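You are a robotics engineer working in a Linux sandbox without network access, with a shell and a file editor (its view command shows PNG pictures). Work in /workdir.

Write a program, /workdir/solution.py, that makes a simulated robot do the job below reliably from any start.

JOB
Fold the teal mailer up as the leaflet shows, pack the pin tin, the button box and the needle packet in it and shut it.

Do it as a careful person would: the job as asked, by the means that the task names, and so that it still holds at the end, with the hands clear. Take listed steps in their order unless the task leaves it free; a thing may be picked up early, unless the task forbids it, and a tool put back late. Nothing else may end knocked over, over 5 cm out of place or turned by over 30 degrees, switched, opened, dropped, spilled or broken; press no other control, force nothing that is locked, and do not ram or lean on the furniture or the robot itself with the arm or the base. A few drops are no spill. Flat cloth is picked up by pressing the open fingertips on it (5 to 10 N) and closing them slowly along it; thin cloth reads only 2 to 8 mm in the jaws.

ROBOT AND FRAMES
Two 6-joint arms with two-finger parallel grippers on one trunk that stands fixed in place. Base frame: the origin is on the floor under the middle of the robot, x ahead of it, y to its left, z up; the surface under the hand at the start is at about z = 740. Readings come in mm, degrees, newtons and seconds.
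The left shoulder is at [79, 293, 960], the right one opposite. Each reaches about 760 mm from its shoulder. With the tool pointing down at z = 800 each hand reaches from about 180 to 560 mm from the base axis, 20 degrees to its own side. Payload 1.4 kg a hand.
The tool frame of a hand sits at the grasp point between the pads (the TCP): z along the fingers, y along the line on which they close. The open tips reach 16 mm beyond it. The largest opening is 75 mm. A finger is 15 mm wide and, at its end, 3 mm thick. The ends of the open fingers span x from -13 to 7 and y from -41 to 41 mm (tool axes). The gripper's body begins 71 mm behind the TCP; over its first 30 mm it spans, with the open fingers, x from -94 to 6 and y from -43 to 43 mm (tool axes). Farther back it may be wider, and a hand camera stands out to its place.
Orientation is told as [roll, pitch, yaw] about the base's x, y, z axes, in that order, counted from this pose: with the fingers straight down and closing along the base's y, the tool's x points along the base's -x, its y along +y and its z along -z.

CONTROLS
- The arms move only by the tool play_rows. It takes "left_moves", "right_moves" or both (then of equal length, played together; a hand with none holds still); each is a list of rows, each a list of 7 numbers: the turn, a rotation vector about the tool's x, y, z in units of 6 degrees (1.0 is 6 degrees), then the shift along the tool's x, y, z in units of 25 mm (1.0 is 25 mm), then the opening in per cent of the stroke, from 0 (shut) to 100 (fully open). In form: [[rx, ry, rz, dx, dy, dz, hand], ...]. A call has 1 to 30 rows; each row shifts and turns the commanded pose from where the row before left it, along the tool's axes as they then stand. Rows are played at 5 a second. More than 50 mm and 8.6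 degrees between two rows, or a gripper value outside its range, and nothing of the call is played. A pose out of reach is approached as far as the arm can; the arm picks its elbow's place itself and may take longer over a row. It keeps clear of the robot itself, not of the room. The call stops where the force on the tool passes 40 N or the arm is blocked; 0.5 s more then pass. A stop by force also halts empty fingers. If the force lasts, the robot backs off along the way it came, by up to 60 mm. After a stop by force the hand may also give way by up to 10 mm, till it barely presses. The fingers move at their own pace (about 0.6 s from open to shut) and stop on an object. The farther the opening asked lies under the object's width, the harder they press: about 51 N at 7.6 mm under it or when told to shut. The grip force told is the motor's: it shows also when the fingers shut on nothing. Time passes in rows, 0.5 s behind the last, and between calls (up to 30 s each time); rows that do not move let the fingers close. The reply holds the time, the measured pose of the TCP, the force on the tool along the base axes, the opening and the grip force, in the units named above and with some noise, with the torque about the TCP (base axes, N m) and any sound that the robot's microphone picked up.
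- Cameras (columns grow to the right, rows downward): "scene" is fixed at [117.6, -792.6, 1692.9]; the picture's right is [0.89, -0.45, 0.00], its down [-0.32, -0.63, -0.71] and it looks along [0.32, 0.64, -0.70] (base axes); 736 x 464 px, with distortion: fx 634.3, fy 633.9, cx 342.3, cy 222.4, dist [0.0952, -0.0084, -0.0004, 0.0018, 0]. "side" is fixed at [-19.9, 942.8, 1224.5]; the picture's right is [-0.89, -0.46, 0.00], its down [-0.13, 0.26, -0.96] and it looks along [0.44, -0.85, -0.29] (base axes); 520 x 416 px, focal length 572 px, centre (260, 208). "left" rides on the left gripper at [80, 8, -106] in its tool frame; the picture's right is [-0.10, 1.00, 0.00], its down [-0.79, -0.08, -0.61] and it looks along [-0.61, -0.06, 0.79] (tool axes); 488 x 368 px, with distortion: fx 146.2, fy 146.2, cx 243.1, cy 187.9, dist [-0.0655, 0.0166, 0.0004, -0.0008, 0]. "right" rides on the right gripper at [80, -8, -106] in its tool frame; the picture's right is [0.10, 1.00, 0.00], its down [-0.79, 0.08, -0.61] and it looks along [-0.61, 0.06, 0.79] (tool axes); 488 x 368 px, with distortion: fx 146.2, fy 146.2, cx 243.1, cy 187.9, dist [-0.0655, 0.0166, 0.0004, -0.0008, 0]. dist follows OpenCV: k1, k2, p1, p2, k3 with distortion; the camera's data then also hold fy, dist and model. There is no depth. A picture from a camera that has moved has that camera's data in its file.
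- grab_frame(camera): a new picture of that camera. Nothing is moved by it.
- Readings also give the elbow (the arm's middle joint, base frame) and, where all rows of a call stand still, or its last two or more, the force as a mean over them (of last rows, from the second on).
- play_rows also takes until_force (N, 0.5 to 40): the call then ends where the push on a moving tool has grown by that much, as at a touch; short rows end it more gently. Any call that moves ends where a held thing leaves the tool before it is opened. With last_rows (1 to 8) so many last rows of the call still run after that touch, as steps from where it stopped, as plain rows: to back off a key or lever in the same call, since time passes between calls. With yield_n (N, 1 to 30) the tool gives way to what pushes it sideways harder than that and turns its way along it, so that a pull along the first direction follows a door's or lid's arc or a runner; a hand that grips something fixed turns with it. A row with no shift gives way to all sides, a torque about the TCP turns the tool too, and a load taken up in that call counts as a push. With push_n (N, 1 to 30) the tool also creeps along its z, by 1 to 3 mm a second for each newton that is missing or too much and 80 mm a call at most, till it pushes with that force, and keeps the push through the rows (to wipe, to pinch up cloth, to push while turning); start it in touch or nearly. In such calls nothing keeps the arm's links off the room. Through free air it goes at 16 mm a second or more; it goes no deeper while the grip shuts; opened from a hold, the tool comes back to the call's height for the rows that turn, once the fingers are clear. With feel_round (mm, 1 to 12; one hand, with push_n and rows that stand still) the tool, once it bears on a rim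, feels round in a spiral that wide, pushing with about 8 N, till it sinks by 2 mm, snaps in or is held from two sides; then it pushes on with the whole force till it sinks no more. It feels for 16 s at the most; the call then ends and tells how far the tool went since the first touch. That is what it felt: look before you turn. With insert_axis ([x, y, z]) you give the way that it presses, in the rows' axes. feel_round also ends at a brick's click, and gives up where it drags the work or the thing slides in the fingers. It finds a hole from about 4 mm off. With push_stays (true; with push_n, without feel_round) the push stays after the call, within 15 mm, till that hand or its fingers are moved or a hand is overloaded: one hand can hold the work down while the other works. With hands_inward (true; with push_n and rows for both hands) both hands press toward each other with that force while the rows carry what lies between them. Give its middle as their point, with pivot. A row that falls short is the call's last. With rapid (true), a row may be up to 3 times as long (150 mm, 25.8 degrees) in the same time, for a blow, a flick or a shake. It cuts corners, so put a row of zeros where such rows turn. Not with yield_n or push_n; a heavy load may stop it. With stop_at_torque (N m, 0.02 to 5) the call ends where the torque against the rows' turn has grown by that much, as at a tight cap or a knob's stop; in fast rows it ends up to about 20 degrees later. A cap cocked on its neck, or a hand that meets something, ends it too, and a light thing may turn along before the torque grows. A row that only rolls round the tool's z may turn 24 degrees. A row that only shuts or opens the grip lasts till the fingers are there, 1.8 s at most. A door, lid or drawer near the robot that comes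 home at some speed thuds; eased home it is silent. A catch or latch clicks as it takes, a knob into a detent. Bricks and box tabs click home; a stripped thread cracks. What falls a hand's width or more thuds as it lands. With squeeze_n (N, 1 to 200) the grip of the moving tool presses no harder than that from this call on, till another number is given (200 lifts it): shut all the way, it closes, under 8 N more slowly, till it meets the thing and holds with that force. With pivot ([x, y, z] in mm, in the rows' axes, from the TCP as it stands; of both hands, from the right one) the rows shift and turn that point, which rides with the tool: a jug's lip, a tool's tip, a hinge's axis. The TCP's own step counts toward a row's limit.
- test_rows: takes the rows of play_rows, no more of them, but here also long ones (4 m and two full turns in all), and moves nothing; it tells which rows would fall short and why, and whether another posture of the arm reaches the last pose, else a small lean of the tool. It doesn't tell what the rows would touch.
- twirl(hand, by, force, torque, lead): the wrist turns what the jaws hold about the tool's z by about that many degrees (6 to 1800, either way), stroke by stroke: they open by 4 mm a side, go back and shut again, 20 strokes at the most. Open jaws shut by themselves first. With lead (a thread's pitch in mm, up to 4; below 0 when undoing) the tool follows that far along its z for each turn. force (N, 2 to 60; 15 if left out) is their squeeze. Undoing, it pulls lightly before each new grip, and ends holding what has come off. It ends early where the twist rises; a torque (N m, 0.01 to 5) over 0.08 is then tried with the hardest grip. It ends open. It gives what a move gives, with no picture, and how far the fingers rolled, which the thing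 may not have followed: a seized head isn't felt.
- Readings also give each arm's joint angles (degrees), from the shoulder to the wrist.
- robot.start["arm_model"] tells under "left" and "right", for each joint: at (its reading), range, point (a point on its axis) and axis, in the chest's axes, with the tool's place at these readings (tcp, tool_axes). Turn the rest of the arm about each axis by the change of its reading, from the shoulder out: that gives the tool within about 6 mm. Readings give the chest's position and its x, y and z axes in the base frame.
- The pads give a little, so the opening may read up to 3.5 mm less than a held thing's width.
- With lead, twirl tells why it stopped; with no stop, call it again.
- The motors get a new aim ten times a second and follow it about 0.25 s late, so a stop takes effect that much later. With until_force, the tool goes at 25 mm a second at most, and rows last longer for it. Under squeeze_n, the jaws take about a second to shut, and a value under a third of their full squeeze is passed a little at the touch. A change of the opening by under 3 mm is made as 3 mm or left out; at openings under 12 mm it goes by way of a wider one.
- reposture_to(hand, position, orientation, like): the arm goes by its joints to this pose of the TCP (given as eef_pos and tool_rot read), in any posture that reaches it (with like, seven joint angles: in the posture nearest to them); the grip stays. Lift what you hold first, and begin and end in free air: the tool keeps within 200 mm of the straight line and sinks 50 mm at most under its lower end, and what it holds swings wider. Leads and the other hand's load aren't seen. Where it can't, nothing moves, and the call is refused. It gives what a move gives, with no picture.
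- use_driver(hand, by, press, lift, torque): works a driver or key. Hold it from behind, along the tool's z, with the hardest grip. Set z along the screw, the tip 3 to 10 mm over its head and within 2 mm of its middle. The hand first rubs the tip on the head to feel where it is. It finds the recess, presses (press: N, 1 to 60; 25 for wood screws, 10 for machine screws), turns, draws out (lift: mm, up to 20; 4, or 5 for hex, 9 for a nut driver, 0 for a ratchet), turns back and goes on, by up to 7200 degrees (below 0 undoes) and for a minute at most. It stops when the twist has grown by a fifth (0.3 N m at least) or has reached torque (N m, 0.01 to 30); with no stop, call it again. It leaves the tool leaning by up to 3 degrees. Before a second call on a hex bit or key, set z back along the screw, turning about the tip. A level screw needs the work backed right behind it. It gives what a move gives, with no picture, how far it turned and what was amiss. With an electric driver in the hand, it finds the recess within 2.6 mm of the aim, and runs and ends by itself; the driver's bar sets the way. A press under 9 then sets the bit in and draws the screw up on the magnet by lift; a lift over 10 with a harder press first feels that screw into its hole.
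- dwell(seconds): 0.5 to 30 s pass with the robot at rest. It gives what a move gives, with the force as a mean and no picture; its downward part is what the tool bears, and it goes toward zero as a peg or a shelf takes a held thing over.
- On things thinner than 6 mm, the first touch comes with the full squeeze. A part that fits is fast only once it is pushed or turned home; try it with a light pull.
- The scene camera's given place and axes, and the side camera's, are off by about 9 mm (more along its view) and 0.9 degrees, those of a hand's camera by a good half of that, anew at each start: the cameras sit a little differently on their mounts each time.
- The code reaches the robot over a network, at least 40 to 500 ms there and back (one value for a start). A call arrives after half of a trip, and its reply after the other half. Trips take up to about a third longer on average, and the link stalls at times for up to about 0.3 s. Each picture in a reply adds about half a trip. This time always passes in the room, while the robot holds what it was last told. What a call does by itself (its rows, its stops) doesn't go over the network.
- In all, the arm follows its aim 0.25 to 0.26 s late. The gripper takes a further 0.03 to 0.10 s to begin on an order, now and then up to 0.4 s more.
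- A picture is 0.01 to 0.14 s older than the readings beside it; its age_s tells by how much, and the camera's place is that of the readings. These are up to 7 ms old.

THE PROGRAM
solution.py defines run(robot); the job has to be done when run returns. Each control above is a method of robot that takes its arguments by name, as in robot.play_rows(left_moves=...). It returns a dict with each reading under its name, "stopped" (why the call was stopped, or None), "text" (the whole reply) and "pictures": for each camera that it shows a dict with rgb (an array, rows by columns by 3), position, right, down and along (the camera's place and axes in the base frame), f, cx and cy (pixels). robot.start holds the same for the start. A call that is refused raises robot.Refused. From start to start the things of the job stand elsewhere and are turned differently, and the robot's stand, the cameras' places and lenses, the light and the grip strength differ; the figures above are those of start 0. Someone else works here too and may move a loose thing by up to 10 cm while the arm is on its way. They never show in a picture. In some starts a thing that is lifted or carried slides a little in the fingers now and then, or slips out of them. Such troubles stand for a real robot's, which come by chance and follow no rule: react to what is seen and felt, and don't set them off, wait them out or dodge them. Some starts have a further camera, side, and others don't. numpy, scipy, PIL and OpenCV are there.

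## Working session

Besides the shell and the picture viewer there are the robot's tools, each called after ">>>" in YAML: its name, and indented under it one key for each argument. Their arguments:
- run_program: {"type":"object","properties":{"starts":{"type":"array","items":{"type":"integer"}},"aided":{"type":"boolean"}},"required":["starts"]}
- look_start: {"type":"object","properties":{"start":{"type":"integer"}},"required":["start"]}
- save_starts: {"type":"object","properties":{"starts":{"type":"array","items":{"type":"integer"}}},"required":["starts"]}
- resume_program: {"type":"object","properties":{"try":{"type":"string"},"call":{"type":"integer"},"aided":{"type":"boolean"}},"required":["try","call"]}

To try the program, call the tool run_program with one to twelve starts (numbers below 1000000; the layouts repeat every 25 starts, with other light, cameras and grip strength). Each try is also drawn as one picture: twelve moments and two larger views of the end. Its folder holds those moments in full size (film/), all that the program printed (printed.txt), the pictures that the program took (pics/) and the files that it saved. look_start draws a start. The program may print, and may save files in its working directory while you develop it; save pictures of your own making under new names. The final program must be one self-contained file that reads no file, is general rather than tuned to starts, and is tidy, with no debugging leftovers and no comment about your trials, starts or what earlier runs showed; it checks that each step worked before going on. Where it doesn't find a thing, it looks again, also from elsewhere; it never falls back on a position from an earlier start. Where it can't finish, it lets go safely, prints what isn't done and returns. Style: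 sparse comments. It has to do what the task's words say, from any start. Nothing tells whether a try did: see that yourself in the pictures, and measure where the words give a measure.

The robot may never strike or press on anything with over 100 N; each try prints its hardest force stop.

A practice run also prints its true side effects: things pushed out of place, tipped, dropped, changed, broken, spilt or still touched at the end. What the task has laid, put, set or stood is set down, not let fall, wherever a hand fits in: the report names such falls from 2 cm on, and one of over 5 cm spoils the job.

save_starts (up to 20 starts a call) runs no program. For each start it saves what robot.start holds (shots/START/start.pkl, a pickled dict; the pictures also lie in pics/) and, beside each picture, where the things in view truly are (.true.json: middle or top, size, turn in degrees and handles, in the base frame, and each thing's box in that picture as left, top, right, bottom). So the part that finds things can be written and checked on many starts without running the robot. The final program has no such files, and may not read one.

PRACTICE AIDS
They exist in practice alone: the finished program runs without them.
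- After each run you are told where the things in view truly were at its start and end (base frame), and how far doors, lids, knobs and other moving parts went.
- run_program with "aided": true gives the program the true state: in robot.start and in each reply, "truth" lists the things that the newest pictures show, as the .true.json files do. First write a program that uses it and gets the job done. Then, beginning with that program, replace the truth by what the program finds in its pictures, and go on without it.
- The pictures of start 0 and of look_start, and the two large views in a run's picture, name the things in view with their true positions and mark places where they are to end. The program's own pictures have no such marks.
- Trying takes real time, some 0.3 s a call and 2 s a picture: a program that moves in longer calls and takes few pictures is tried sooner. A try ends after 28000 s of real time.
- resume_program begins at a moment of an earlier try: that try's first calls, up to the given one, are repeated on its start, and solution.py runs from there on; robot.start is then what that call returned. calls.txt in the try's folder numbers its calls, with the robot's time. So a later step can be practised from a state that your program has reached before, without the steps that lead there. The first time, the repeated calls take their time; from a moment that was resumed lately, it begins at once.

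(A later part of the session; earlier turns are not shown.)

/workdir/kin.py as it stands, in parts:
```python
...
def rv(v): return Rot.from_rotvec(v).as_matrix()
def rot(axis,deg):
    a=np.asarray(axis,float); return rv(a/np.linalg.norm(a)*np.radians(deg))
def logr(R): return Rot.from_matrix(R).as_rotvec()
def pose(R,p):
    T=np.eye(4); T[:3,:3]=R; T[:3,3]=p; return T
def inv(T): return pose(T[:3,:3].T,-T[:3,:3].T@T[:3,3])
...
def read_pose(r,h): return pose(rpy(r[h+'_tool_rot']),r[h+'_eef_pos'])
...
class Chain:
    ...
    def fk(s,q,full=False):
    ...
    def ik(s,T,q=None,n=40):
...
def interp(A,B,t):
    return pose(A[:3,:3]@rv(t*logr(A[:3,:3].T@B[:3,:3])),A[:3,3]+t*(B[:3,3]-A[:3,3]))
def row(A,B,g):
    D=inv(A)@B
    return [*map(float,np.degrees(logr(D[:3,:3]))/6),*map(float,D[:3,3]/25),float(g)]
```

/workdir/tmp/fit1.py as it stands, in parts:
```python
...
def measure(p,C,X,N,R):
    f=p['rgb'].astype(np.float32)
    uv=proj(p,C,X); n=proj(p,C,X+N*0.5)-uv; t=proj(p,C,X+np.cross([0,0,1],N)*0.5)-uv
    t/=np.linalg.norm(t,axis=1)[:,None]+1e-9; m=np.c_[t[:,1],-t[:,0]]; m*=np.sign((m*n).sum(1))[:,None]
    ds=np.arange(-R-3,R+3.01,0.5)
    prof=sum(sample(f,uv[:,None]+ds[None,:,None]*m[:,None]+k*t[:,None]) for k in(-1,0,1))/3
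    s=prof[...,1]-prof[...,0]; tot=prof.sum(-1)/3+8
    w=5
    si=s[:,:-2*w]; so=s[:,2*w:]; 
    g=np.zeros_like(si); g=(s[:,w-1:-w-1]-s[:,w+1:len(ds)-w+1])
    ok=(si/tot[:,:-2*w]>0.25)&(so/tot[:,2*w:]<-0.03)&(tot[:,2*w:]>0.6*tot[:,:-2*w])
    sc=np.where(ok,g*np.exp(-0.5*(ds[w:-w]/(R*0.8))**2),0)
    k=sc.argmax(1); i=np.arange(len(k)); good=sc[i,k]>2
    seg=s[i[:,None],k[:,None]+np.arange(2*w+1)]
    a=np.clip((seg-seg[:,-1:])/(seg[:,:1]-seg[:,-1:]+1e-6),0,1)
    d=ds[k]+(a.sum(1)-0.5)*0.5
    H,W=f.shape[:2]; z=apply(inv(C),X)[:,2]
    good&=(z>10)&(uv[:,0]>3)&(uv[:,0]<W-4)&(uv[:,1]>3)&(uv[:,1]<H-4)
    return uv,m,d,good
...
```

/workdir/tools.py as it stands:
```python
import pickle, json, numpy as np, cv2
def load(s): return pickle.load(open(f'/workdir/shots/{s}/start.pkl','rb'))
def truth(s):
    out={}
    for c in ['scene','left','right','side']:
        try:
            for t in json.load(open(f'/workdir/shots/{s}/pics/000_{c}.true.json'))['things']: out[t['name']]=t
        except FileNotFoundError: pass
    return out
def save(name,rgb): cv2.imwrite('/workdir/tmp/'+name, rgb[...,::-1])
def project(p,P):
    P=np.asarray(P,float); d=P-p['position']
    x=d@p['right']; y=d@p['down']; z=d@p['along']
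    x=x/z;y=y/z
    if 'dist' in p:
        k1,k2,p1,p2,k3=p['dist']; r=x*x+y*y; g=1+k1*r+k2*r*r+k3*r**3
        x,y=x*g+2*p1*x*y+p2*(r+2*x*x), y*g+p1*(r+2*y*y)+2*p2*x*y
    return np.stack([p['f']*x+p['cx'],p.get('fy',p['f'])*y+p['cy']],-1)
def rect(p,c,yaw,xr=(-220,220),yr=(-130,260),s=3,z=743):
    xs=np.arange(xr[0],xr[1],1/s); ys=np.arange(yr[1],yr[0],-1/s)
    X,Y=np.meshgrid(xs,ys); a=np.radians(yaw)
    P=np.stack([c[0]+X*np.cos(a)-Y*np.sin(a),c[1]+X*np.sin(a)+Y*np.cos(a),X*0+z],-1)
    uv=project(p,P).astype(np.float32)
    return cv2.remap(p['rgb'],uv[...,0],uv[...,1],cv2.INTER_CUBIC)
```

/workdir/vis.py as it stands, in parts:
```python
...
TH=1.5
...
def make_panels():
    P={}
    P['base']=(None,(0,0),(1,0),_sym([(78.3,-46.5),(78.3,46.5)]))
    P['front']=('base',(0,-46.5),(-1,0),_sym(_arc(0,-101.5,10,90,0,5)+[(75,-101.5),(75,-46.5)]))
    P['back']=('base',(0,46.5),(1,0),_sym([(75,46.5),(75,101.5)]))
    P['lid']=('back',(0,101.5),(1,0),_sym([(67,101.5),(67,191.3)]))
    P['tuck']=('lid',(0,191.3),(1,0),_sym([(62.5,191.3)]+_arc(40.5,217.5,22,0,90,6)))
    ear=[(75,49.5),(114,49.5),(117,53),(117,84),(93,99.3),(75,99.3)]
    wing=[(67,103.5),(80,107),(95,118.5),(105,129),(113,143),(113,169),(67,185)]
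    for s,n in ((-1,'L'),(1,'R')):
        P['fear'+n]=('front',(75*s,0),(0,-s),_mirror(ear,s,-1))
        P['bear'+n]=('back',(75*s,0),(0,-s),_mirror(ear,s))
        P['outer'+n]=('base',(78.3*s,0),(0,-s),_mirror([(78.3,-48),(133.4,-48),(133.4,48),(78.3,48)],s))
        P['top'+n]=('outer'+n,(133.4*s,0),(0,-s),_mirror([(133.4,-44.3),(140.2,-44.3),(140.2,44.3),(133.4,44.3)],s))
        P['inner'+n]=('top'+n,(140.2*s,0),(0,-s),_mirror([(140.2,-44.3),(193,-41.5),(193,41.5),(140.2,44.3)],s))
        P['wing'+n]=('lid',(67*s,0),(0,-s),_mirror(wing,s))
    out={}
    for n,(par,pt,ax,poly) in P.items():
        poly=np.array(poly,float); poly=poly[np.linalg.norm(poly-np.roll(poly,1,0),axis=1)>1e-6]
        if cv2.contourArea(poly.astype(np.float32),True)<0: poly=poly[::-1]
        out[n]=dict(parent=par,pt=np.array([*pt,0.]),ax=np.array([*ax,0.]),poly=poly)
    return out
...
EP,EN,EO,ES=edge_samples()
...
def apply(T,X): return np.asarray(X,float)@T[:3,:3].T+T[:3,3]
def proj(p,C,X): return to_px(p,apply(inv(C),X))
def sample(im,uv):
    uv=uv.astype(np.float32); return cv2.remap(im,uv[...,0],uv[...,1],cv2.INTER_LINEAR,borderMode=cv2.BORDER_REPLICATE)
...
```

View /workdir/tmp/g.png

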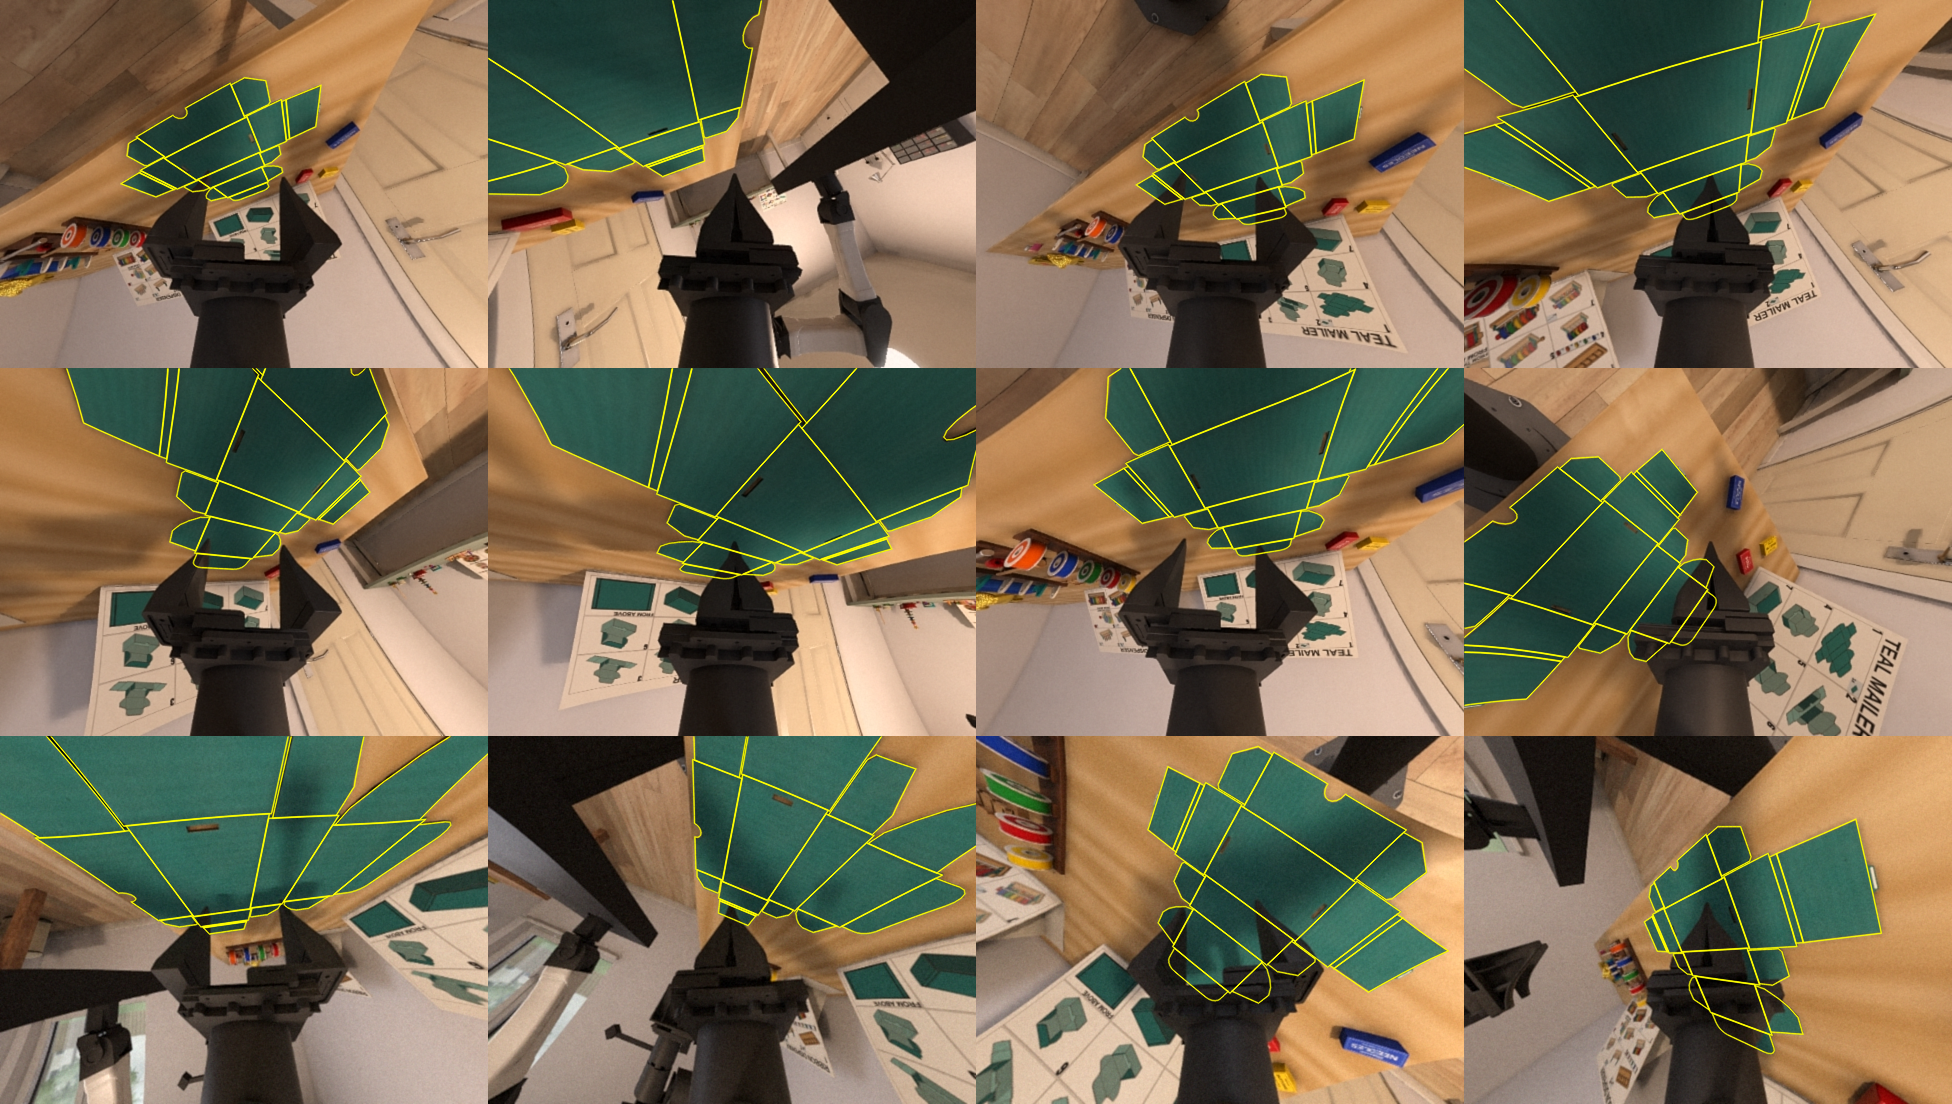

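```bash
cd /workdir; cat > tmp/arm1.py <<'E'
import sys; sys.path.insert(0,'/workdir')
from tools import load,truth,save,pickle
from vis import *
np.set_printoptions(precision=2,suppress=True,linewidth=200)
res=pickle.load(open('/workdir/tmp/res.pkl','rb'))
def grav(ch,q):
    T,ax,pt,Ts=ch.fk(q,True)
    ms=[(1,1.47,(pt[1]+pt[2])/2),(2,0.98,(pt[2]+pt[3])/2),(3,0.47,(pt[3]+pt[4])/2),(4,0.40,pt[5]),(5,0.75,apply(T,[-44,0,-85]))]
    return np.array([sum(m*9.81*np.cross(c-pt[i],[0,0,-1])@ax[i] for k,m,c in ms if k>=i)/1000 for i in range(6)])
for (s,h),L in res.items():
    ch=Chain(load(s),h); rows=[]
    for r,Tc,C0,C,Hs,good,rr in L:
        if np.median(np.abs(rr[good]))>0.4: continue
        q=np.radians(np.array(r[h+'_joint angles'])[J]); T,ax,pt,_=ch.fk(q,True)
        D=inv(C0)@C; y=np.r_[D[:3,3],np.degrees(logr(D[:3,:3]))]
        Jq=np.r_[C0[:3,:3].T@np.cross(ax,C0[:3,3]-pt).T*np.pi/180,C0[:3,:3].T@ax.T]
        M=read_pose(r,h)
        qc,_=ch.ik(Tc,q)
        rows.append((y,Jq,grav(ch,q),Hs,M,C0,np.degrees(qc-q),np.linalg.norm(T[:3,3]-M[:3,3])))
    print(s,h,len(rows),'fk err',max(r[-1] for r in rows).round(2),'tau',np.array([r[2] for r in rows]).mean(0),np.array([r[2] for r in rows]).std(0))
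    for name,feat in [('off',lambda t,d:[np.ones(6)]),('off+tau',lambda t,d:[np.ones(6),t]),('off+tau+sgn',lambda t,d:[np.ones(6),t,np.tanh(t/0.05)]),('+dir',lambda t,d:[np.ones(6),t,np.tanh(t/0.05),np.sign(d)])]:
        A=[np.hstack([np.eye(6)]+[r[1]*f for f in feat(r[2],r[6])]) for r in rows]
        n=A[0].shape[1]; P=np.diag(([1/4**2]*3+[1/0.5**2]*3+[1/2**2]*6+[1/1**2]*30)[:n])
        W=[np.linalg.inv(np.linalg.inv(r[3])+r[1]@r[1].T*0.05**2) for r in rows]
        x=np.linalg.solve(P+sum(a.T@w@a for a,w in zip(A,W)),sum(a.T@w@r[0] for a,w,r in zip(A,W,rows)))
        E=[]
        for a,r in zip(A,rows):
            e=r[0]-a@x; C0=r[5]; tip=apply(inv(C0),r[4][:3,3]); E.append(np.r_[C0[:3,:3]@(e[:3]+np.cross(np.radians(e[3:]),tip)),C0[:3,:3]@e[3:]])
        print('  ',name.ljust(12),'rms',np.std(E,0), x if name=='off+tau+sgn' else '')
E
python3 tmp/arm1.py
```

```text
4 right 18 fk err 0.78 tau [ 0.   11.12  5.19  0.39  0.14 -0.  ] [0.   1.45 0.32 0.46 0.26 0.  ]
   off          rms [1.91 2.83 1.64 0.27 0.39 0.25] 
   off+tau      rms [1.17 2.59 0.73 0.47 0.32 0.23] 
   off+tau+sgn  rms [1.25 2.45 0.78 0.45 0.32 0.22] [ -2.     1.4  -10.95   0.22   0.04   0.02  -0.37   2.1   -1.77   2.33   0.91   0.11   0.    -0.1    0.04   0.07   0.04   0.     0.     0.53  -0.44   0.22  -0.33   0.08]
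   +dir         rms [1.28 2.26 0.85 0.45 0.29 0.22] 
4 left 18 fk err 0.91 tau [ 0.   11.69  5.31  0.56  0.22  0.  ] [0.   1.43 0.37 0.41 0.16 0.  ]
   off          rms [1.26 2.04 1.46 0.19 0.23 0.17] 
   off+tau      rms [1.   1.75 1.17 0.27 0.25 0.18] 
   off+tau+sgn  rms [1.01 1.77 1.2  0.26 0.24 0.18] [  0.44   5.79 -11.01  -0.67  -0.2    0.18  -1.04   1.36  -1.34   2.53  -0.    -0.77   0.    -0.03  -0.01   0.4   -0.13  -0.01   0.     0.34  -0.34   0.11  -0.01  -0.18]
   +dir         rms [0.92 1.74 1.15 0.26 0.25 0.16] 
7 right 18 fk err 0.81 tau [ 0.   10.68  5.08  0.41  0.1   0.  ] [0.   1.65 0.31 0.46 0.25 0.  ]
   off          rms [1.6  2.02 1.59 0.15 0.33 0.24] 
   off+tau      rms [0.91 1.97 1.08 0.23 0.35 0.25] 
   off+tau+sgn  rms [0.95 1.92 1.06 0.2  0.35 0.25] [ -1.35  -4.54 -11.88   0.51   0.16   0.26  -0.36   1.39  -0.11   1.96   0.77  -0.42   0.    -0.06  -0.28   0.44  -0.03   0.03   0.     0.35  -0.03   0.07  -0.16   0.53]
   +dir         rms [0.87 1.8  0.98 0.21 0.36 0.25] 
7 left 18 fk err 0.73 tau [ 0.   12.81  5.76  0.82  0.12 -0.  ] [0.   0.98 0.34 0.25 0.19 0.  ]
   off          rms [1.07 1.74 1.42 0.21 0.2  0.21] 
   off+tau      rms [1.05 1.69 1.39 0.17 0.22 0.18] 
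   off+tau+sgn  rms [1.   1.64 1.38 0.18 0.21 0.18] [-2.96 -6.29 -0.57  0.21  0.06 -0.12 -0.93  0.92 -0.81  2.23  0.33  0.38  0.   -0.   -0.01  0.31  1.37 -0.    0.    0.23 -0.2   0.56 -0.21 -0.01]
   +dir         rms [1.04 1.59 1.33 0.18 0.2  0.19] 
16 right 18 fk err 0.55 tau [0.   9.87 4.83 0.26 0.06 0.  ] [0.   1.84 0.29 0.5  0.23 0.  ]
   off          rms [1.22 0.87 0.89 0.18 0.24 0.36] 
   off+tau      rms [1.25 0.94 0.85 0.18 0.24 0.37] 
   off+tau+sgn  rms [1.17 0.79 0.81 0.21 0.19 0.36] [ 1.25 -0.78  4.69  0.08 -0.1   0.18 -1.19 -0.81  1.49 -0.39 -1.57  4.27  0.    0.04 -0.13 -0.07 -0.2  -0.04  0.   -0.2   0.37  0.23  0.15 -0.8 ]
   +dir         rms [1.14 0.79 0.77 0.21 0.17 0.36] 
16 left 18 fk err 0.94 tau [ 0.   11.99  5.4   0.6   0.22 -0.  ] [0.   1.37 0.37 0.41 0.18 0.  ]
   off          rms [0.94 1.05 0.74 0.15 0.21 0.25] 
   off+tau      rms [0.88 0.87 0.78 0.2  0.14 0.26] 
   off+tau+sgn  rms [0.9  0.86 0.75 0.18 0.11 0.26] [ 4.68 -4.8   2.25 -0.62  0.34  0.03  0.17 -0.04 -0.53 -0.82  0.73  0.31  0.    0.01  0.19  0.2   0.21  0.    0.   -0.01 -0.13  0.16 -0.02  0.07]
   +dir         rms [0.72 0.77 0.74 0.18 0.12 0.23] 
```

```bash
cd /workdir; cat > tmp/seg.py <<'E'
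import sys; sys.path.insert(0,'/workdir'); sys.path.insert(0,'/workdir/tmp')
from fit1 import *
res=pickle.load(open('/workdir/tmp/res.pkl','rb'))
np.set_printoptions(precision=2,suppress=True,linewidth=200)
# bundle: per-sample normal offsets (symmetric), camera poses marginalised
key={}; idx=np.zeros(len(EP),int)
for i in range(len(EP)):
    k=(NAMES[EO[i]].rstrip('LR'),round(abs(EP[i,0])/8),round(EP[i,1]/8),round(abs(EN[i,0]),1),round(EN[i,1],1)); idx[i]=key.setdefault(k,len(key))
n=len(key); HH=np.eye(n+1)/1.0**2; g=np.zeros(n+1)
for s in (4,7,16):
    st,o=pickle.load(open(f'/workdir/runs/005_start{s}/cal.pkl','rb'))
    m=truth(s)['teal mailer']; B=pose(rot([0,0,1],m['yaw']),[*m['centre'][:2],741.5])
    X=apply(B,EP+[0,0,TH]); N=EN@B[:3,:3].T
    for (h,r,p,T),e in zip(o,res[s,'right']+res[s,'left']):
        C=e[3]; uv,mm,d,good=measure(p,C,X,N,3)
        Jm=np.zeros((len(X),6))
        for k in range(6):
            e=np.zeros(6); e[k]=1e-2
            Jm[:,k]=((proj(p,C@pose(rv(np.radians(e[3:])),e[:3]),X)-uv)*mm).sum(1)/1e-2
        sc=((proj(p,C,X+N*0.01)-uv)*mm).sum(1)/0.01
        A=np.zeros((len(X),n+1)); A[np.arange(len(X)),idx]=sc; A[:,n]=1
        w=good*(np.abs(d)<1+sc)/0.25**2
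        Hc=np.linalg.inv(Jm.T@(w[:,None]*Jm)+np.eye(6)*1e-2); AJ=A.T@(w[:,None]*Jm)
        HH+=A.T@(w[:,None]*A)-AJ@Hc@AJ.T; g+=A.T@(w*d)-AJ@Hc@(Jm.T@(w*d))
x=np.linalg.solve(HH,g); print('px bias',x[-1]); last=None
for k,i in key.items():
    j=np.where(idx==i)[0]; 
    if (k[0],k[3],k[4])!=last: print('\n',k[0],k[3:],end=': ')
    last=(k[0],k[3],k[4]); print(f'({np.abs(EP[j,0]).mean():.0f},{EP[j,1].mean():.0f}) {x[i]:.1f}',end=' ')
E
python3 tmp/seg.py
```

```text
px bias -0.2353520774906595

 base (np.float64(0.0), np.float64(1.0)): (76,46) 0.1 
 base (np.float64(0.0), np.float64(-1.0)): (76,-46) 0.1 
 front (np.float64(0.6), np.float64(-0.8)): (5,-93) -0.7 
 front (np.float64(0.8), np.float64(-0.6)): (8,-96) -0.6 
 front (np.float64(1.0), np.float64(-0.2)): (10,-100) -0.5 
 front (np.float64(0.0), np.float64(-1.0)): (15,-102) -0.1 (25,-102) -0.1 (32,-102) -0.1 (40,-102) -0.1 (48,-102) -0.1 (55,-102) -0.1 (65,-102) -0.1 (72,-102) -0.2 
 front (np.float64(1.0), np.float64(-0.0)): (75,-49) 0.5 
 front (np.float64(0.2), np.float64(-1.0)): (2,-92) -0.7 
 back (np.float64(1.0), np.float64(-0.0)): (75,49) 1.0 
 back (np.float64(0.0), np.float64(1.0)): (72,102) -0.7 (68,102) -0.3 
 lid (np.float64(1.0), np.float64(-0.0)): (67,189) 0.3 
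 lid (np.float64(0.0), np.float64(1.0)): (64,191) 0.0 
 tuck (np.float64(1.0), np.float64(-0.0)): (62,194) 0.2 (62,199) 0.1 (62,207) 0.0 (62,215) -0.1 
 tuck (np.float64(1.0), np.float64(0.2)): (62,221) -0.2 
 tuck (np.float64(0.9), np.float64(0.5)): (60,227) -0.2 
 tuck (np.float64(0.7), np.float64(0.7)): (56,233) 0.2 
 tuck (np.float64(0.5), np.float64(0.9)): (50,237) 0.4 
 tuck (np.float64(0.2), np.float64(1.0)): (44,239) 0.5 
 tuck (np.float64(0.0), np.float64(1.0)): (38,240) 0.5 (33,240) 0.7 (25,240) 0.6 (15,240) 0.5 (8,240) 0.5 (3,240) 0.5 
 fear (np.float64(0.0), np.float64(1.0)): (81,-50) -0.4 (89,-50) -0.6 (94,-50) -0.6 (103,-50) -0.7 (111,-50) -0.4 
 fear (np.float64(0.8), np.float64(0.7)): (116,-51) -0.6 
 fear (np.float64(1.0), np.float64(-0.0)): (117,-56) 0.2 (117,-63) 0.3 (117,-71) 0.3 (117,-79) 0.2 
 fear (np.float64(0.5), np.float64(-0.8)): (112,-87) -0.5 (105,-92) -0.7 (100,-95) -0.9 (95,-98) -1.1 
 fear (np.float64(0.0), np.float64(-1.0)): (90,-99) -0.8 (81,-99) -0.2 
 bear (np.float64(0.0), np.float64(1.0)): (81,99) -0.5 (90,99) -0.8 
 bear (np.float64(0.5), np.float64(0.8)): (95,98) -1.0 (100,95) -0.8 (105,92) -0.6 (112,87) -0.3 
 bear (np.float64(1.0), np.float64(-0.0)): (117,79) 0.2 (117,71) 0.2 (117,63) 0.2 (117,56) 0.1 
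 bear (np.float64(0.8), np.float64(-0.7)): (116,51) -0.9 
 bear (np.float64(0.0), np.float64(-1.0)): (111,50) 2.7 (103,50) -1.0 (94,50) 0.0 (89,50) 0.0 (81,50) -0.4 
 outer (np.float64(0.0), np.float64(1.0)): (81,48) -1.4 (88,48) 0.0 (96,48) -1.6 (103,48) 0.1 (113,48) -0.2 (121,48) -0.0 (128,48) -0.1 
 outer (np.float64(1.0), np.float64(-0.0)): (133,45) 0.4 (133,-45) 0.5 
 outer (np.float64(0.0), np.float64(-1.0)): (128,-48) 0.1 (121,-48) 0.1 (113,-48) -0.1 (103,-48) -0.4 (96,-48) -0.4 (88,-48) -0.4 (81,-48) -0.6 
 top (np.float64(0.0), np.float64(1.0)): (137,44) -0.5 
 top (np.float64(0.0), np.float64(-1.0)): (137,-44) -0.2 
 inner (np.float64(0.1), np.float64(1.0)): (143,44) -0.6 (151,44) -0.6 (161,43) -0.5 (169,43) -0.5 (177,42) -0.5 (185,42) -0.6 (190,42) -0.6 
 inner (np.float64(1.0), np.float64(-0.0)): (193,39) -0.0 (193,31) 0.1 (193,23) 0.0 (193,16) 0.0 (193,8) 1.1 (193,0) 1.2 (193,-8) 1.2 (193,-16) 0.1 (193,-23) 0.0 (193,-31) 0.1 (193,-39) -0.0 
 inner (np.float64(0.1), np.float64(-1.0)): (190,-42) -0.6 (185,-42) -0.5 (177,-42) -0.5 (169,-43) -0.4 (161,-43) -0.4 (151,-44) -0.3 (143,-44) -0.3 
 wing (np.float64(0.3), np.float64(0.9)): (72,183) 0.1 (80,181) -0.0 (87,178) -0.0 (95,175) -0.1 (100,173) -0.1 (105,172) -0.2 (110,170) -0.3 
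 wing (np.float64(1.0), np.float64(-0.0)): (113,166) -0.2 (113,159) -0.0 (113,151) -0.1 (113,146) -0.2 
 wing (np.float64(0.9), np.float64(-0.5)): (112,141) -0.0 (109,136) -0.1 (106,131) -0.5 
 wing (np.float64(0.7), np.float64(-0.7)): (102,126) -0.3 (98,121) 0.1 
 wing (np.float64(0.6), np.float64(-0.8)): (92,117) 0.4 (88,113) 0.5 (82,109) 0.0 
 wing (np.float64(0.3), np.float64(-1.0)): (77,106) -0.3 (70,104) -0.4 
```

```bash
cd /workdir; sed -i 's/_arc(0,-101.5,10,90,0,5)/_arc(0,-101.5,10.6,90,0,5)/; s/_arc(40.5,217.5,22,0,90,6)/_arc(40.5,218,22,0,90,6)/; s/ear=\[.*/ear=[(75,50),(114,50),(117.2,53.5),(117.2,83.5),(92,98.6),(75,99.2)]/; s/(133.4,-44.3),(140.2,-44.3),(140.2,44.3),(133.4,44.3)/(133.4,-43.9),(140.2,-43.9),(140.2,43.9),(133.4,43.9)/; s/(140.2,-44.3),(193,-41.5),(193,41.5),(140.2,44.3)/(140.2,-43.9),(193,-41),(193,41),(140.2,43.9)/' vis.py
sed -i 's/d=ds\[k\]+(a.sum(1)-0.5)\*0.5/d=ds[k]+(a.sum(1)-0.5)*0.5+0.24/' tmp/fit1.py; python3 tmp/fit1.py >/dev/null
cat > tmp/arm2.py <<'E'
import sys; sys.path.insert(0,'/workdir')
from tools import load,truth,save,pickle
from vis import *
np.set_printoptions(precision=2,suppress=True,linewidth=220)
res=pickle.load(open('/workdir/tmp/res.pkl','rb'))
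def grav(ch,q):
    T,ax,pt,Ts=ch.fk(q,True)
    ms=[(1,1.47,(pt[1]+pt[2])/2),(2,0.98,(pt[2]+pt[3])/2),(3,0.47,(pt[3]+pt[4])/2),(4,0.40,pt[5]),(5,0.75,apply(T,[-44,0,-85]))]
    return np.array([sum(m*9.81*np.cross(c-pt[i],[0,0,-1])@ax[i] for k,m,c in ms if k>=i)/1000 for i in range(6)])
mount={}
for (s,h),L in res.items():
    ch=Chain(load(s),h); rows=[]; qp=ch.q0; Tp=ch.T0
    for r,Tc,C0,C,Hs,good,rr in L:
        q=np.radians(np.array(r[h+'_joint angles'])[J]); T,ax,pt,_=ch.fk(q,True)
        qa,_=ch.ik(Tc,q); qb,_=ch.ik(interp(Tp,Tc,0.8),q); Tp=Tc
        D=inv(C0)@C; y=np.r_[D[:3,3],np.degrees(logr(D[:3,:3]))]
        Jq=np.r_[C0[:3,:3].T@np.cross(ax,C0[:3,3]-pt).T*np.pi/180,C0[:3,:3].T@ax.T]
        M=read_pose(r,h)
        if np.median(np.abs(rr[good]))>0.4: continue
        rows.append((y,Jq,grav(ch,q),Hs,M,C0,np.degrees(qa-qb),ax))
    print(s,h,len(rows),(inv(M)@C0)[:3,3])
    for name,feat in [('off',lambda t,d:[np.ones(6)]),('off+dir',lambda t,d:[np.ones(6),np.tanh(d/0.3)]),('+tau',lambda t,d:[np.ones(6),np.tanh(d/0.3),t-[0,11,5,0,0,0]]),('+sgn',lambda t,d:[np.ones(6),np.tanh(d/0.3),t-[0,11,5,0,0,0],np.tanh(t/0.05)*[0,0,0,1,1,0]])]:
        A=[np.hstack([np.eye(6)]+[r[1]*f for f in feat(r[2],r[6])]) for r in rows]
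        n=A[0].shape[1]; P=np.diag(([1/5**2]*3+[1/0.5**2]*3+[1/2**2]*6+[1/0.5**2]*30)[:n])
        W=[np.linalg.inv(np.linalg.inv(r[3])+r[1]@r[1].T*0.1**2) for r in rows]
        x=np.linalg.solve(P+sum(a.T@w@a for a,w in zip(A,W)),sum(a.T@w@r[0] for a,w,r in zip(A,W,rows)))
        E=[];Q=[]
        for a,r in zip(A,rows):
            e=r[0]-a@x; C0=r[5]; tip=apply(inv(C0),r[4][:3,3]); E.append(np.r_[C0[:3,:3]@(e[:3]+np.cross(np.radians(e[3:]),tip)),C0[:3,:3]@e[3:]]); Q.append(np.r_[np.linalg.solve(r[1],e),r[6]])
        print('  ',name.ljust(8),'rms',np.std(E,0), x if name in('+sgn',) else '')
        if name=='off' and (s,h)==(4,'right'): print(np.array(Q))
    mount[s,h]=inv(M)@C0@pose(rv(np.radians(x[3:6])),x[:3])
pickle.dump(mount,open('/workdir/tmp/mount.pkl','wb'))
ims=[]
for (s,h),Mn in mount.items():
    st,o=pickle.load(open(f'/workdir/runs/005_start{s}/cal.pkl','rb')); row_=[]
    for g in (0,1):
        ps=[e[2] for e in o if e[0]==h and (e[1][h+'_gripper_width']>30)==g]
        im=np.percentile([p['rgb'] for p in ps],80,axis=0).astype(np.uint8)
        Y,Z=np.meshgrid(np.arange(-70,70,1/3),np.arange(25,-60,-1/3))
        im=sample(im,proj(ps[0],Mn,np.stack([Y*0+7,Y,Z],-1)))
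        for y in range(-60,61,20): cv2.line(im,((y+70)*3,0),((y+70)*3,300),(255,255,0))
        for z in (16,0,-20,-40): cv2.line(im,(0,(25-z)*3),(500,(25-z)*3),(255,255,0))
        row_.append(im)
    ims.append(np.hstack(row_))
save('g.png',np.vstack([np.hstack(ims[i:i+2]) for i in (0,2,4)]))
E
python3 tmp/arm2.py
```

```text
4 right 18 [  79.33   -7.88 -106.17]
   off      rms [1.94 2.86 1.74 0.26 0.36 0.17] 
[[ -0.54  -0.49   1.6   -1.33  -0.35  -0.76   2.04   2.46   2.18  -8.     5.32   6.73]
 [ -0.1    0.41  -0.81   1.7   -0.04  -0.64  -1.02  10.54 -17.48  22.3   -8.88 -28.59]
 [ -0.37  -0.27   0.73  -0.5    0.22  -0.29   1.44   5.15 -10.16  17.02   7.23  23.59]
 [  0.09   0.02   0.06   0.06  -0.     0.04  -3.13   1.62   0.61  -5.88  -4.66  -5.89]
 [  0.38   0.12  -0.38   0.28   0.08   0.35  -1.44   1.31  -4.26   5.2   -1.9   -9.06]
 [ -0.02  -0.03   0.2   -0.23  -0.4    0.03   1.24  -0.22   4.29  -6.27   2.71  -0.76]
 [ -0.21  -0.01   0.77  -1.02  -0.23  -0.28   1.5   -0.63  -2.79   7.26   3.65  11.96]
 [  0.33   0.57  -1.6    2.13  -0.21  -0.11  -0.31   4.34  -3.01  -5.14  -9.48   7.41]
 [  0.55   0.69  -2.1    1.21   0.48   0.45  -0.8    2.35  -4.73   8.98   1.92 -10.7 ]
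 [ -0.36  -0.6    1.05  -1.     0.47  -0.36   6.79   1.25   2.96  -3.54   9.41  -4.  ]
 [ -0.43   0.48  -0.91   0.47  -0.08  -0.25  -4.96   0.11  -1.6    3.67  -5.58 -15.59]
 [ -0.51   0.13   0.65  -0.57  -0.75  -0.35   4.62  -3.68   7.28  -8.14  11.87  25.62]
 [  0.16  -0.2    0.2    0.4    0.25  -0.02  -0.31   6.24 -11.22  10.21  -4.04  -3.99]
 [  0.13   0.99  -2.42   2.17   0.09  -0.26  -0.22   6.46 -10.38   7.67  -2.54 -10.37]
 [  0.54   2.65  -5.84   3.2    0.39   0.38  -2.01   2.38  -7.87   9.6    3.45  13.34]
 [  0.13   0.39  -0.64  -0.16   0.22   0.11   2.77  -0.99   2.89  -0.38   8.07   2.44]
 [ -0.4    0.78  -1.56   1.04   0.25  -0.2    1.2   10.2  -12.77  21.57  -5.34 -34.9 ]
 [  0.59   0.63  -1.89   1.42   0.16   0.44  -1.14   1.41  -2.3   -4.8    5.46  16.97]]
   off+dir  rms [1.56 2.43 1.58 0.3  0.43 0.22] 
   +tau     rms [1.09 2.31 0.73 0.38 0.37 0.22] 
   +sgn     rms [1.15 2.17 0.69 0.38 0.37 0.22] [ -2.05   2.56 -10.5    0.13   0.13   0.14  -0.34   1.65  -1.91   2.24   0.96   0.09  -0.21  -0.07   0.08   0.09  -0.1   -0.03   0.    -0.12   0.23   0.1    0.46  -0.     0.     0.     0.     0.14  -0.26   0.  ]
4 left 18 [  78.29    8.5  -106.31]
   off      rms [1.14 2.12 1.4  0.13 0.18 0.14] 
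   off+dir  rms [1.44 1.56 1.26 0.12 0.15 0.18] 
   +tau     rms [1.09 1.43 0.95 0.17 0.14 0.18] 
   +sgn     rms [1.11 1.46 1.02 0.16 0.12 0.18] [  0.27   6.87 -11.16  -0.73  -0.18   0.08  -0.93   1.7   -1.93   2.6   -0.06  -0.8   -0.15  -0.05   0.03   0.07  -0.04  -0.02   0.    -0.04  -0.     0.33   0.22  -0.     0.     0.     0.     0.17   0.09   0.  ]
7 right 18 [  79.84   -7.63 -106.38]
   off      rms [1.52 2.07 1.61 0.15 0.28 0.18] 
   off+dir  rms [1.24 1.71 1.51 0.19 0.27 0.21] 
   +tau     rms [0.76 1.72 1.03 0.22 0.29 0.21] 
   +sgn     rms [0.84 1.74 1.01 0.19 0.28 0.2 ] [ -1.47  -4.17 -11.18   0.55   0.24   0.27  -0.31   1.11  -1.51   1.95   0.87  -0.32  -0.14   0.02   0.03  -0.07  -0.06  -0.05   0.    -0.08  -0.28   0.21   0.2    0.     0.     0.     0.     0.21  -0.18   0.  ]
7 left 18 [  78.87    8.97 -106.39]
   off      rms [1.2  1.93 1.41 0.19 0.14 0.17] 
   off+dir  rms [1.1  1.07 1.4  0.14 0.16 0.19] 
   +tau     rms [1.11 1.11 1.3  0.13 0.17 0.18] 
   +sgn     rms [1.1  1.09 1.29 0.13 0.16 0.18] [-2.6  -4.76 -0.9   0.14  0.11  0.03 -0.8   1.5  -1.55  3.14  0.36  0.48 -0.21 -0.02  0.13 -0.07 -0.16  0.01  0.    0.02  0.28 -0.24  0.33  0.    0.    0.    0.    0.2  -0.06  0.  ]
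16 right 18 [  79.41   -7.83 -106.06]
   off      rms [0.87 0.63 0.81 0.15 0.18 0.22] 
   off+dir  rms [0.83 0.57 0.95 0.13 0.18 0.22] 
   +tau     rms [0.92 0.55 0.82 0.12 0.16 0.22] 
   +sgn     rms [0.93 0.51 0.79 0.12 0.12 0.22] [ 1.64 -0.59  5.46  0.17 -0.08  0.22 -1.22 -0.62  1.43 -0.71 -1.49  4.27  0.   -0.07 -0.1  -0.01 -0.07 -0.06  0.    0.04 -0.16  0.18  0.08 -0.    0.    0.    0.    0.16  0.02  0.  ]
16 left 18 [  78.52    6.61 -106.07]
   off      rms [1.   0.84 0.81 0.1  0.14 0.21] 
   off+dir  rms [0.87 0.81 0.78 0.11 0.13 0.2 ] 
   +tau     rms [0.73 0.62 0.82 0.14 0.1  0.2 ] 
   +sgn     rms [0.74 0.56 0.78 0.13 0.09 0.2 ] [ 5.18 -4.49  3.   -0.51  0.33  0.05  0.21 -0.01  0.38 -0.93  0.76  0.38 -0.06 -0.05 -0.03  0.01 -0.02 -0.04  0.   -0.    0.28  0.16  0.19  0.    0.    0.    0.    0.16  0.02  0.  ]
```

View /workdir/tmp/g.png

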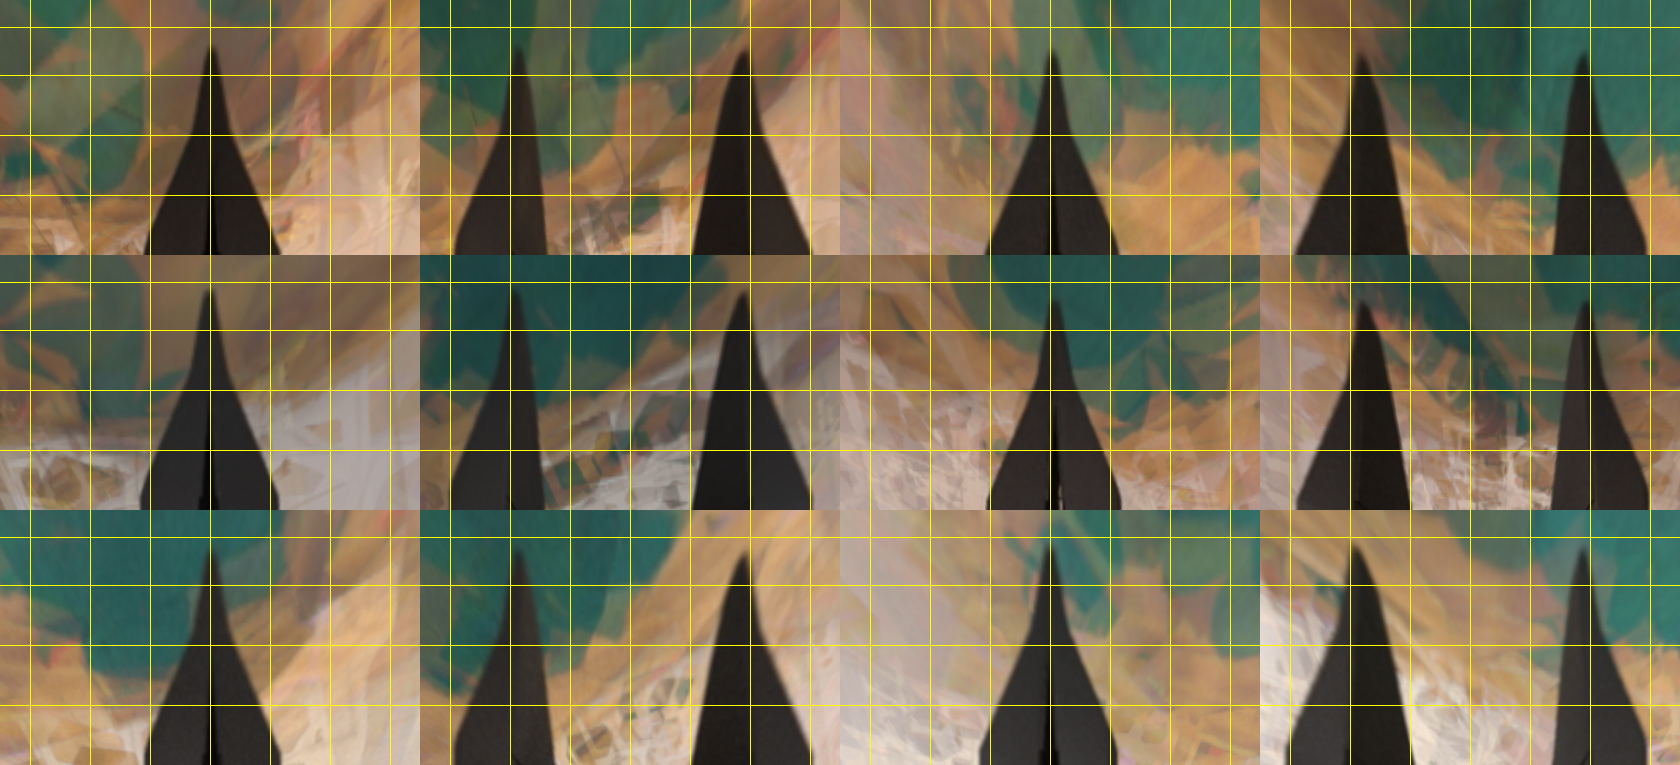

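```bash
cd /workdir
cat > tmp/cal0.py <<'E'
exec(open('/workdir/tmp/arm2.py').read().split('mount={}')[0])
out={}
for (s,h),L in res.items():
    ch=Chain(load(s),h); rows=[]
    for r,Tc,C0,C,Hs,good,rr in L:
        q=np.radians(np.array(r[h+'_joint angles'])[J]); T,ax,pt,_=ch.fk(q,True)
        D=inv(C0)@C; y=np.r_[D[:3,3],np.degrees(logr(D[:3,:3]))]
        Jq=np.r_[C0[:3,:3].T@np.cross(ax,C0[:3,3]-pt).T*np.pi/180,C0[:3,:3].T@ax.T]
        if np.median(np.abs(rr[good]))<0.4: rows.append((y,Jq,Hs))
    A=[np.hstack([np.eye(6),r[1]]) for r in rows]; P=np.diag([1/5**2]*3+[1/0.5**2]*3+[1/2**2]*6)
    W=[np.linalg.inv(np.linalg.inv(r[2])+r[1]@r[1].T*0.2**2) for r in rows]
    x=np.linalg.solve(P+sum(a.T@w@a for a,w in zip(A,W)),sum(a.T@w@r[0] for a,w,r in zip(A,W,rows)))
    out[s,h]=x; print(s,h,x)
pickle.dump(out,open('/workdir/tmp/cal0.pkl','wb'))
E
python3 tmp/cal0.py
cat > exp.py <<'E'
import sys,pickle; sys.path.insert(0,'/workdir/tmp')
from vis import *
np.set_printoptions(precision=1,suppress=True,linewidth=220)
LOG=open('log.txt','w')
def log(*a): print(*a,file=LOG,flush=True)
def unit(v): v=np.asarray(v,float); return v/np.linalg.norm(v)
SHORT={'front wall':'front','back wall':'back','lid':'lid','tuck flap':'tuck'}
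for s_,S_ in(('left','L'),('right','R')): SHORT.update({s_+' front ear':'fear'+S_,s_+' back ear':'bear'+S_,s_+' outer wall':'outer'+S_,s_+' wall top':'top'+S_,s_+' inner wall':'inner'+S_,s_+' lid wing':'wing'+S_})
class Rig:
    def __init__(s,robot,start):
        s.robot=robot; s.r=robot.start; s.H=('left','right'); s.n=0
        st=pickle.load(open(f'/workdir/shots/{start}/start.pkl','rb'))
        s.ch={h:Chain(st,h) for h in s.H}; s.cmd={h:read_pose(s.r,h) for h in s.H}; s.g={h:100 if s.r[h+'_gripper_width']>70 else 0 for h in s.H}
        c=pickle.load(open('/workdir/tmp/cal0.pkl','rb')); s.cal={h:c[start,h] for h in s.H}
        s.ang={}; s.upd(s.r); s.aim={h:s.true(h) for h in s.H}
    def upd(s,r):
        for t in r.get('truth',[]):
            if t['name']=='teal mailer': s.B=pose(rot([0,0,1],t['yaw']),[*t['centre'][:2],741.5]); s.m=t
            elif t['name'][12:] in SHORT: s.ang[SHORT[t['name'][12:]]]=t['now']
    def q(s,h): return np.radians(np.array(s.r[h+'_joint angles'])[J])
    def true(s,h):
        q=s.q(h); return s.ch[h].fk(q+np.radians(s.cal[h][6:]))@inv(s.ch[h].fk(q))@read_pose(s.r,h)
    def tocmd(s,h,T):
        q,e=s.ch[h].ik(T,s.q(h))
        if e>1: log('  IK',h,e,np.degrees(q))
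        return s.ch[h].fk(q-np.radians(s.cal[h][6:]))@inv(s.ch[h].fk(q))@T
    def tool(s,tip,z,x,at=(1,0,12)):
        z=unit(z); x=unit(x-z*np.dot(x,z)); R=np.c_[x,np.cross(z,x),z]
        return s.B@pose(R,np.asarray(tip,float)-R@at)
    def move(s,h,Ts,g=None,step=20,tag='',rest=1,**kw):
        if isinstance(Ts,np.ndarray): Ts=[Ts]
        g=s.g[h] if g is None else g; rows=[]
        for T in Ts:
            A=s.cmd[h]; Tc=s.tocmd(h,T)
            n=int(max(np.linalg.norm(Tc[:3,3]-A[:3,3])/step,np.degrees(np.linalg.norm(logr(A[:3,:3].T@Tc[:3,:3])))/min(8,step*.7)))+1
            P=[interp(A,Tc,i/n) for i in range(n+1)]; rows+=[row(P[i],P[i+1],g) for i in range(n)]; s.cmd[h]=Tc
        rows+=[[0]*6+[g]]*rest; s.g[h]=g; s.aim[h]=Ts[-1]
        for i in range(0,len(rows),30):
            s.r=s.robot.play_rows(**{h+'_moves':rows[i:i+30]},**kw); s.upd(s.r)
            if s.r['stopped'] or 'short' in s.r['text']: log('  STOP',s.r['stopped'],[l for l in s.r['text'].split('\n') if 'short' in l]); s.cmd[h]=read_pose(s.r,h); break
        T=inv(s.B)@s.true(h); A=inv(s.B)@Ts[-1]
        snd=[l for l in s.r['text'].split('\n') if 'sound' in l or 'hear' in l or 'click' in l]
        log(tag,h,'aim',apply(A,[1,0,12]),'tip',apply(T,[1,0,12]),'F',s.B[:3,:3].T@s.r[h+'_contact_force'],'w',s.r[h+'_gripper_width'],snd or '',{k:v for k,v in s.ang.items() if abs(v)>0.9},s.m['centre'],s.m['yaw'],s.m['tilt'])
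    def pic(s,c):
        r=s.robot.grab_frame(camera=c); s.upd(r); return r['pictures'][c]
E
cat > solution.py <<'E'
import sys; sys.path.insert(0,'/workdir')
from exp import *
def run(robot):
    g=Rig(robot,16); D=np.array([0,0,-1.]); X=np.array([1.,0,0]); Y=np.array([0,1.,0])
    g.move('right',g.tool([230,0,120],D,-Y),0)
    g.move('left',g.tool([0,0,80],D+0.3*X+0.2*Y,-Y-X),0)
    for z in (15,10,7,5,3,1,-1,-3,-5,-7):
        g.move('left',g.tool([0,0,z],D+0.3*X+0.2*Y,-Y-X),0,step=5,rest=2)
    g.pic('left')
    for z in (15,10,7,5,3,1,-1,-3,-5):
        g.move('right',g.tool([210,20,z],D-0.7*X,-Y),0,step=8,rest=2)
    g.pic('right')
    for x in (203,199,196,193,190,187,184):
        g.move('right',g.tool([x,20,-3],D-0.7*X,-Y),0,step=5,rest=2)
    g.pic('right')
    for z in (2,6,10,15,20,30):
        g.move('right',g.tool([184,20,z],D-0.7*X,-Y),0,step=5,rest=2)
    g.pic('right'); g.pic('scene')
E
```

```text
4 right [-2.15  2.57 -9.55  0.16  0.19  0.2  -0.32  1.43 -1.75  2.38  0.98  0.08]
4 left [  0.41   7.57 -10.93  -0.74  -0.1    0.07  -0.92   1.67  -1.85   2.86   0.03  -0.82]
7 right [ -1.93  -3.84 -10.48   0.57   0.19   0.22  -0.31   1.01  -1.38   2.1    0.83  -0.3 ]
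7 left [-2.39 -4.32 -0.72  0.13  0.08  0.05 -0.86  1.5  -1.26  3.06  0.36  0.53]
16 right [ 1.56 -0.09  5.18  0.19 -0.16  0.17 -1.23 -0.63  1.54 -0.76 -1.56  4.24]
16 left [ 5.76 -4.72  3.03 -0.47  0.41  0.11  0.23 -0.05  0.47 -0.73  0.77  0.4 ]
```

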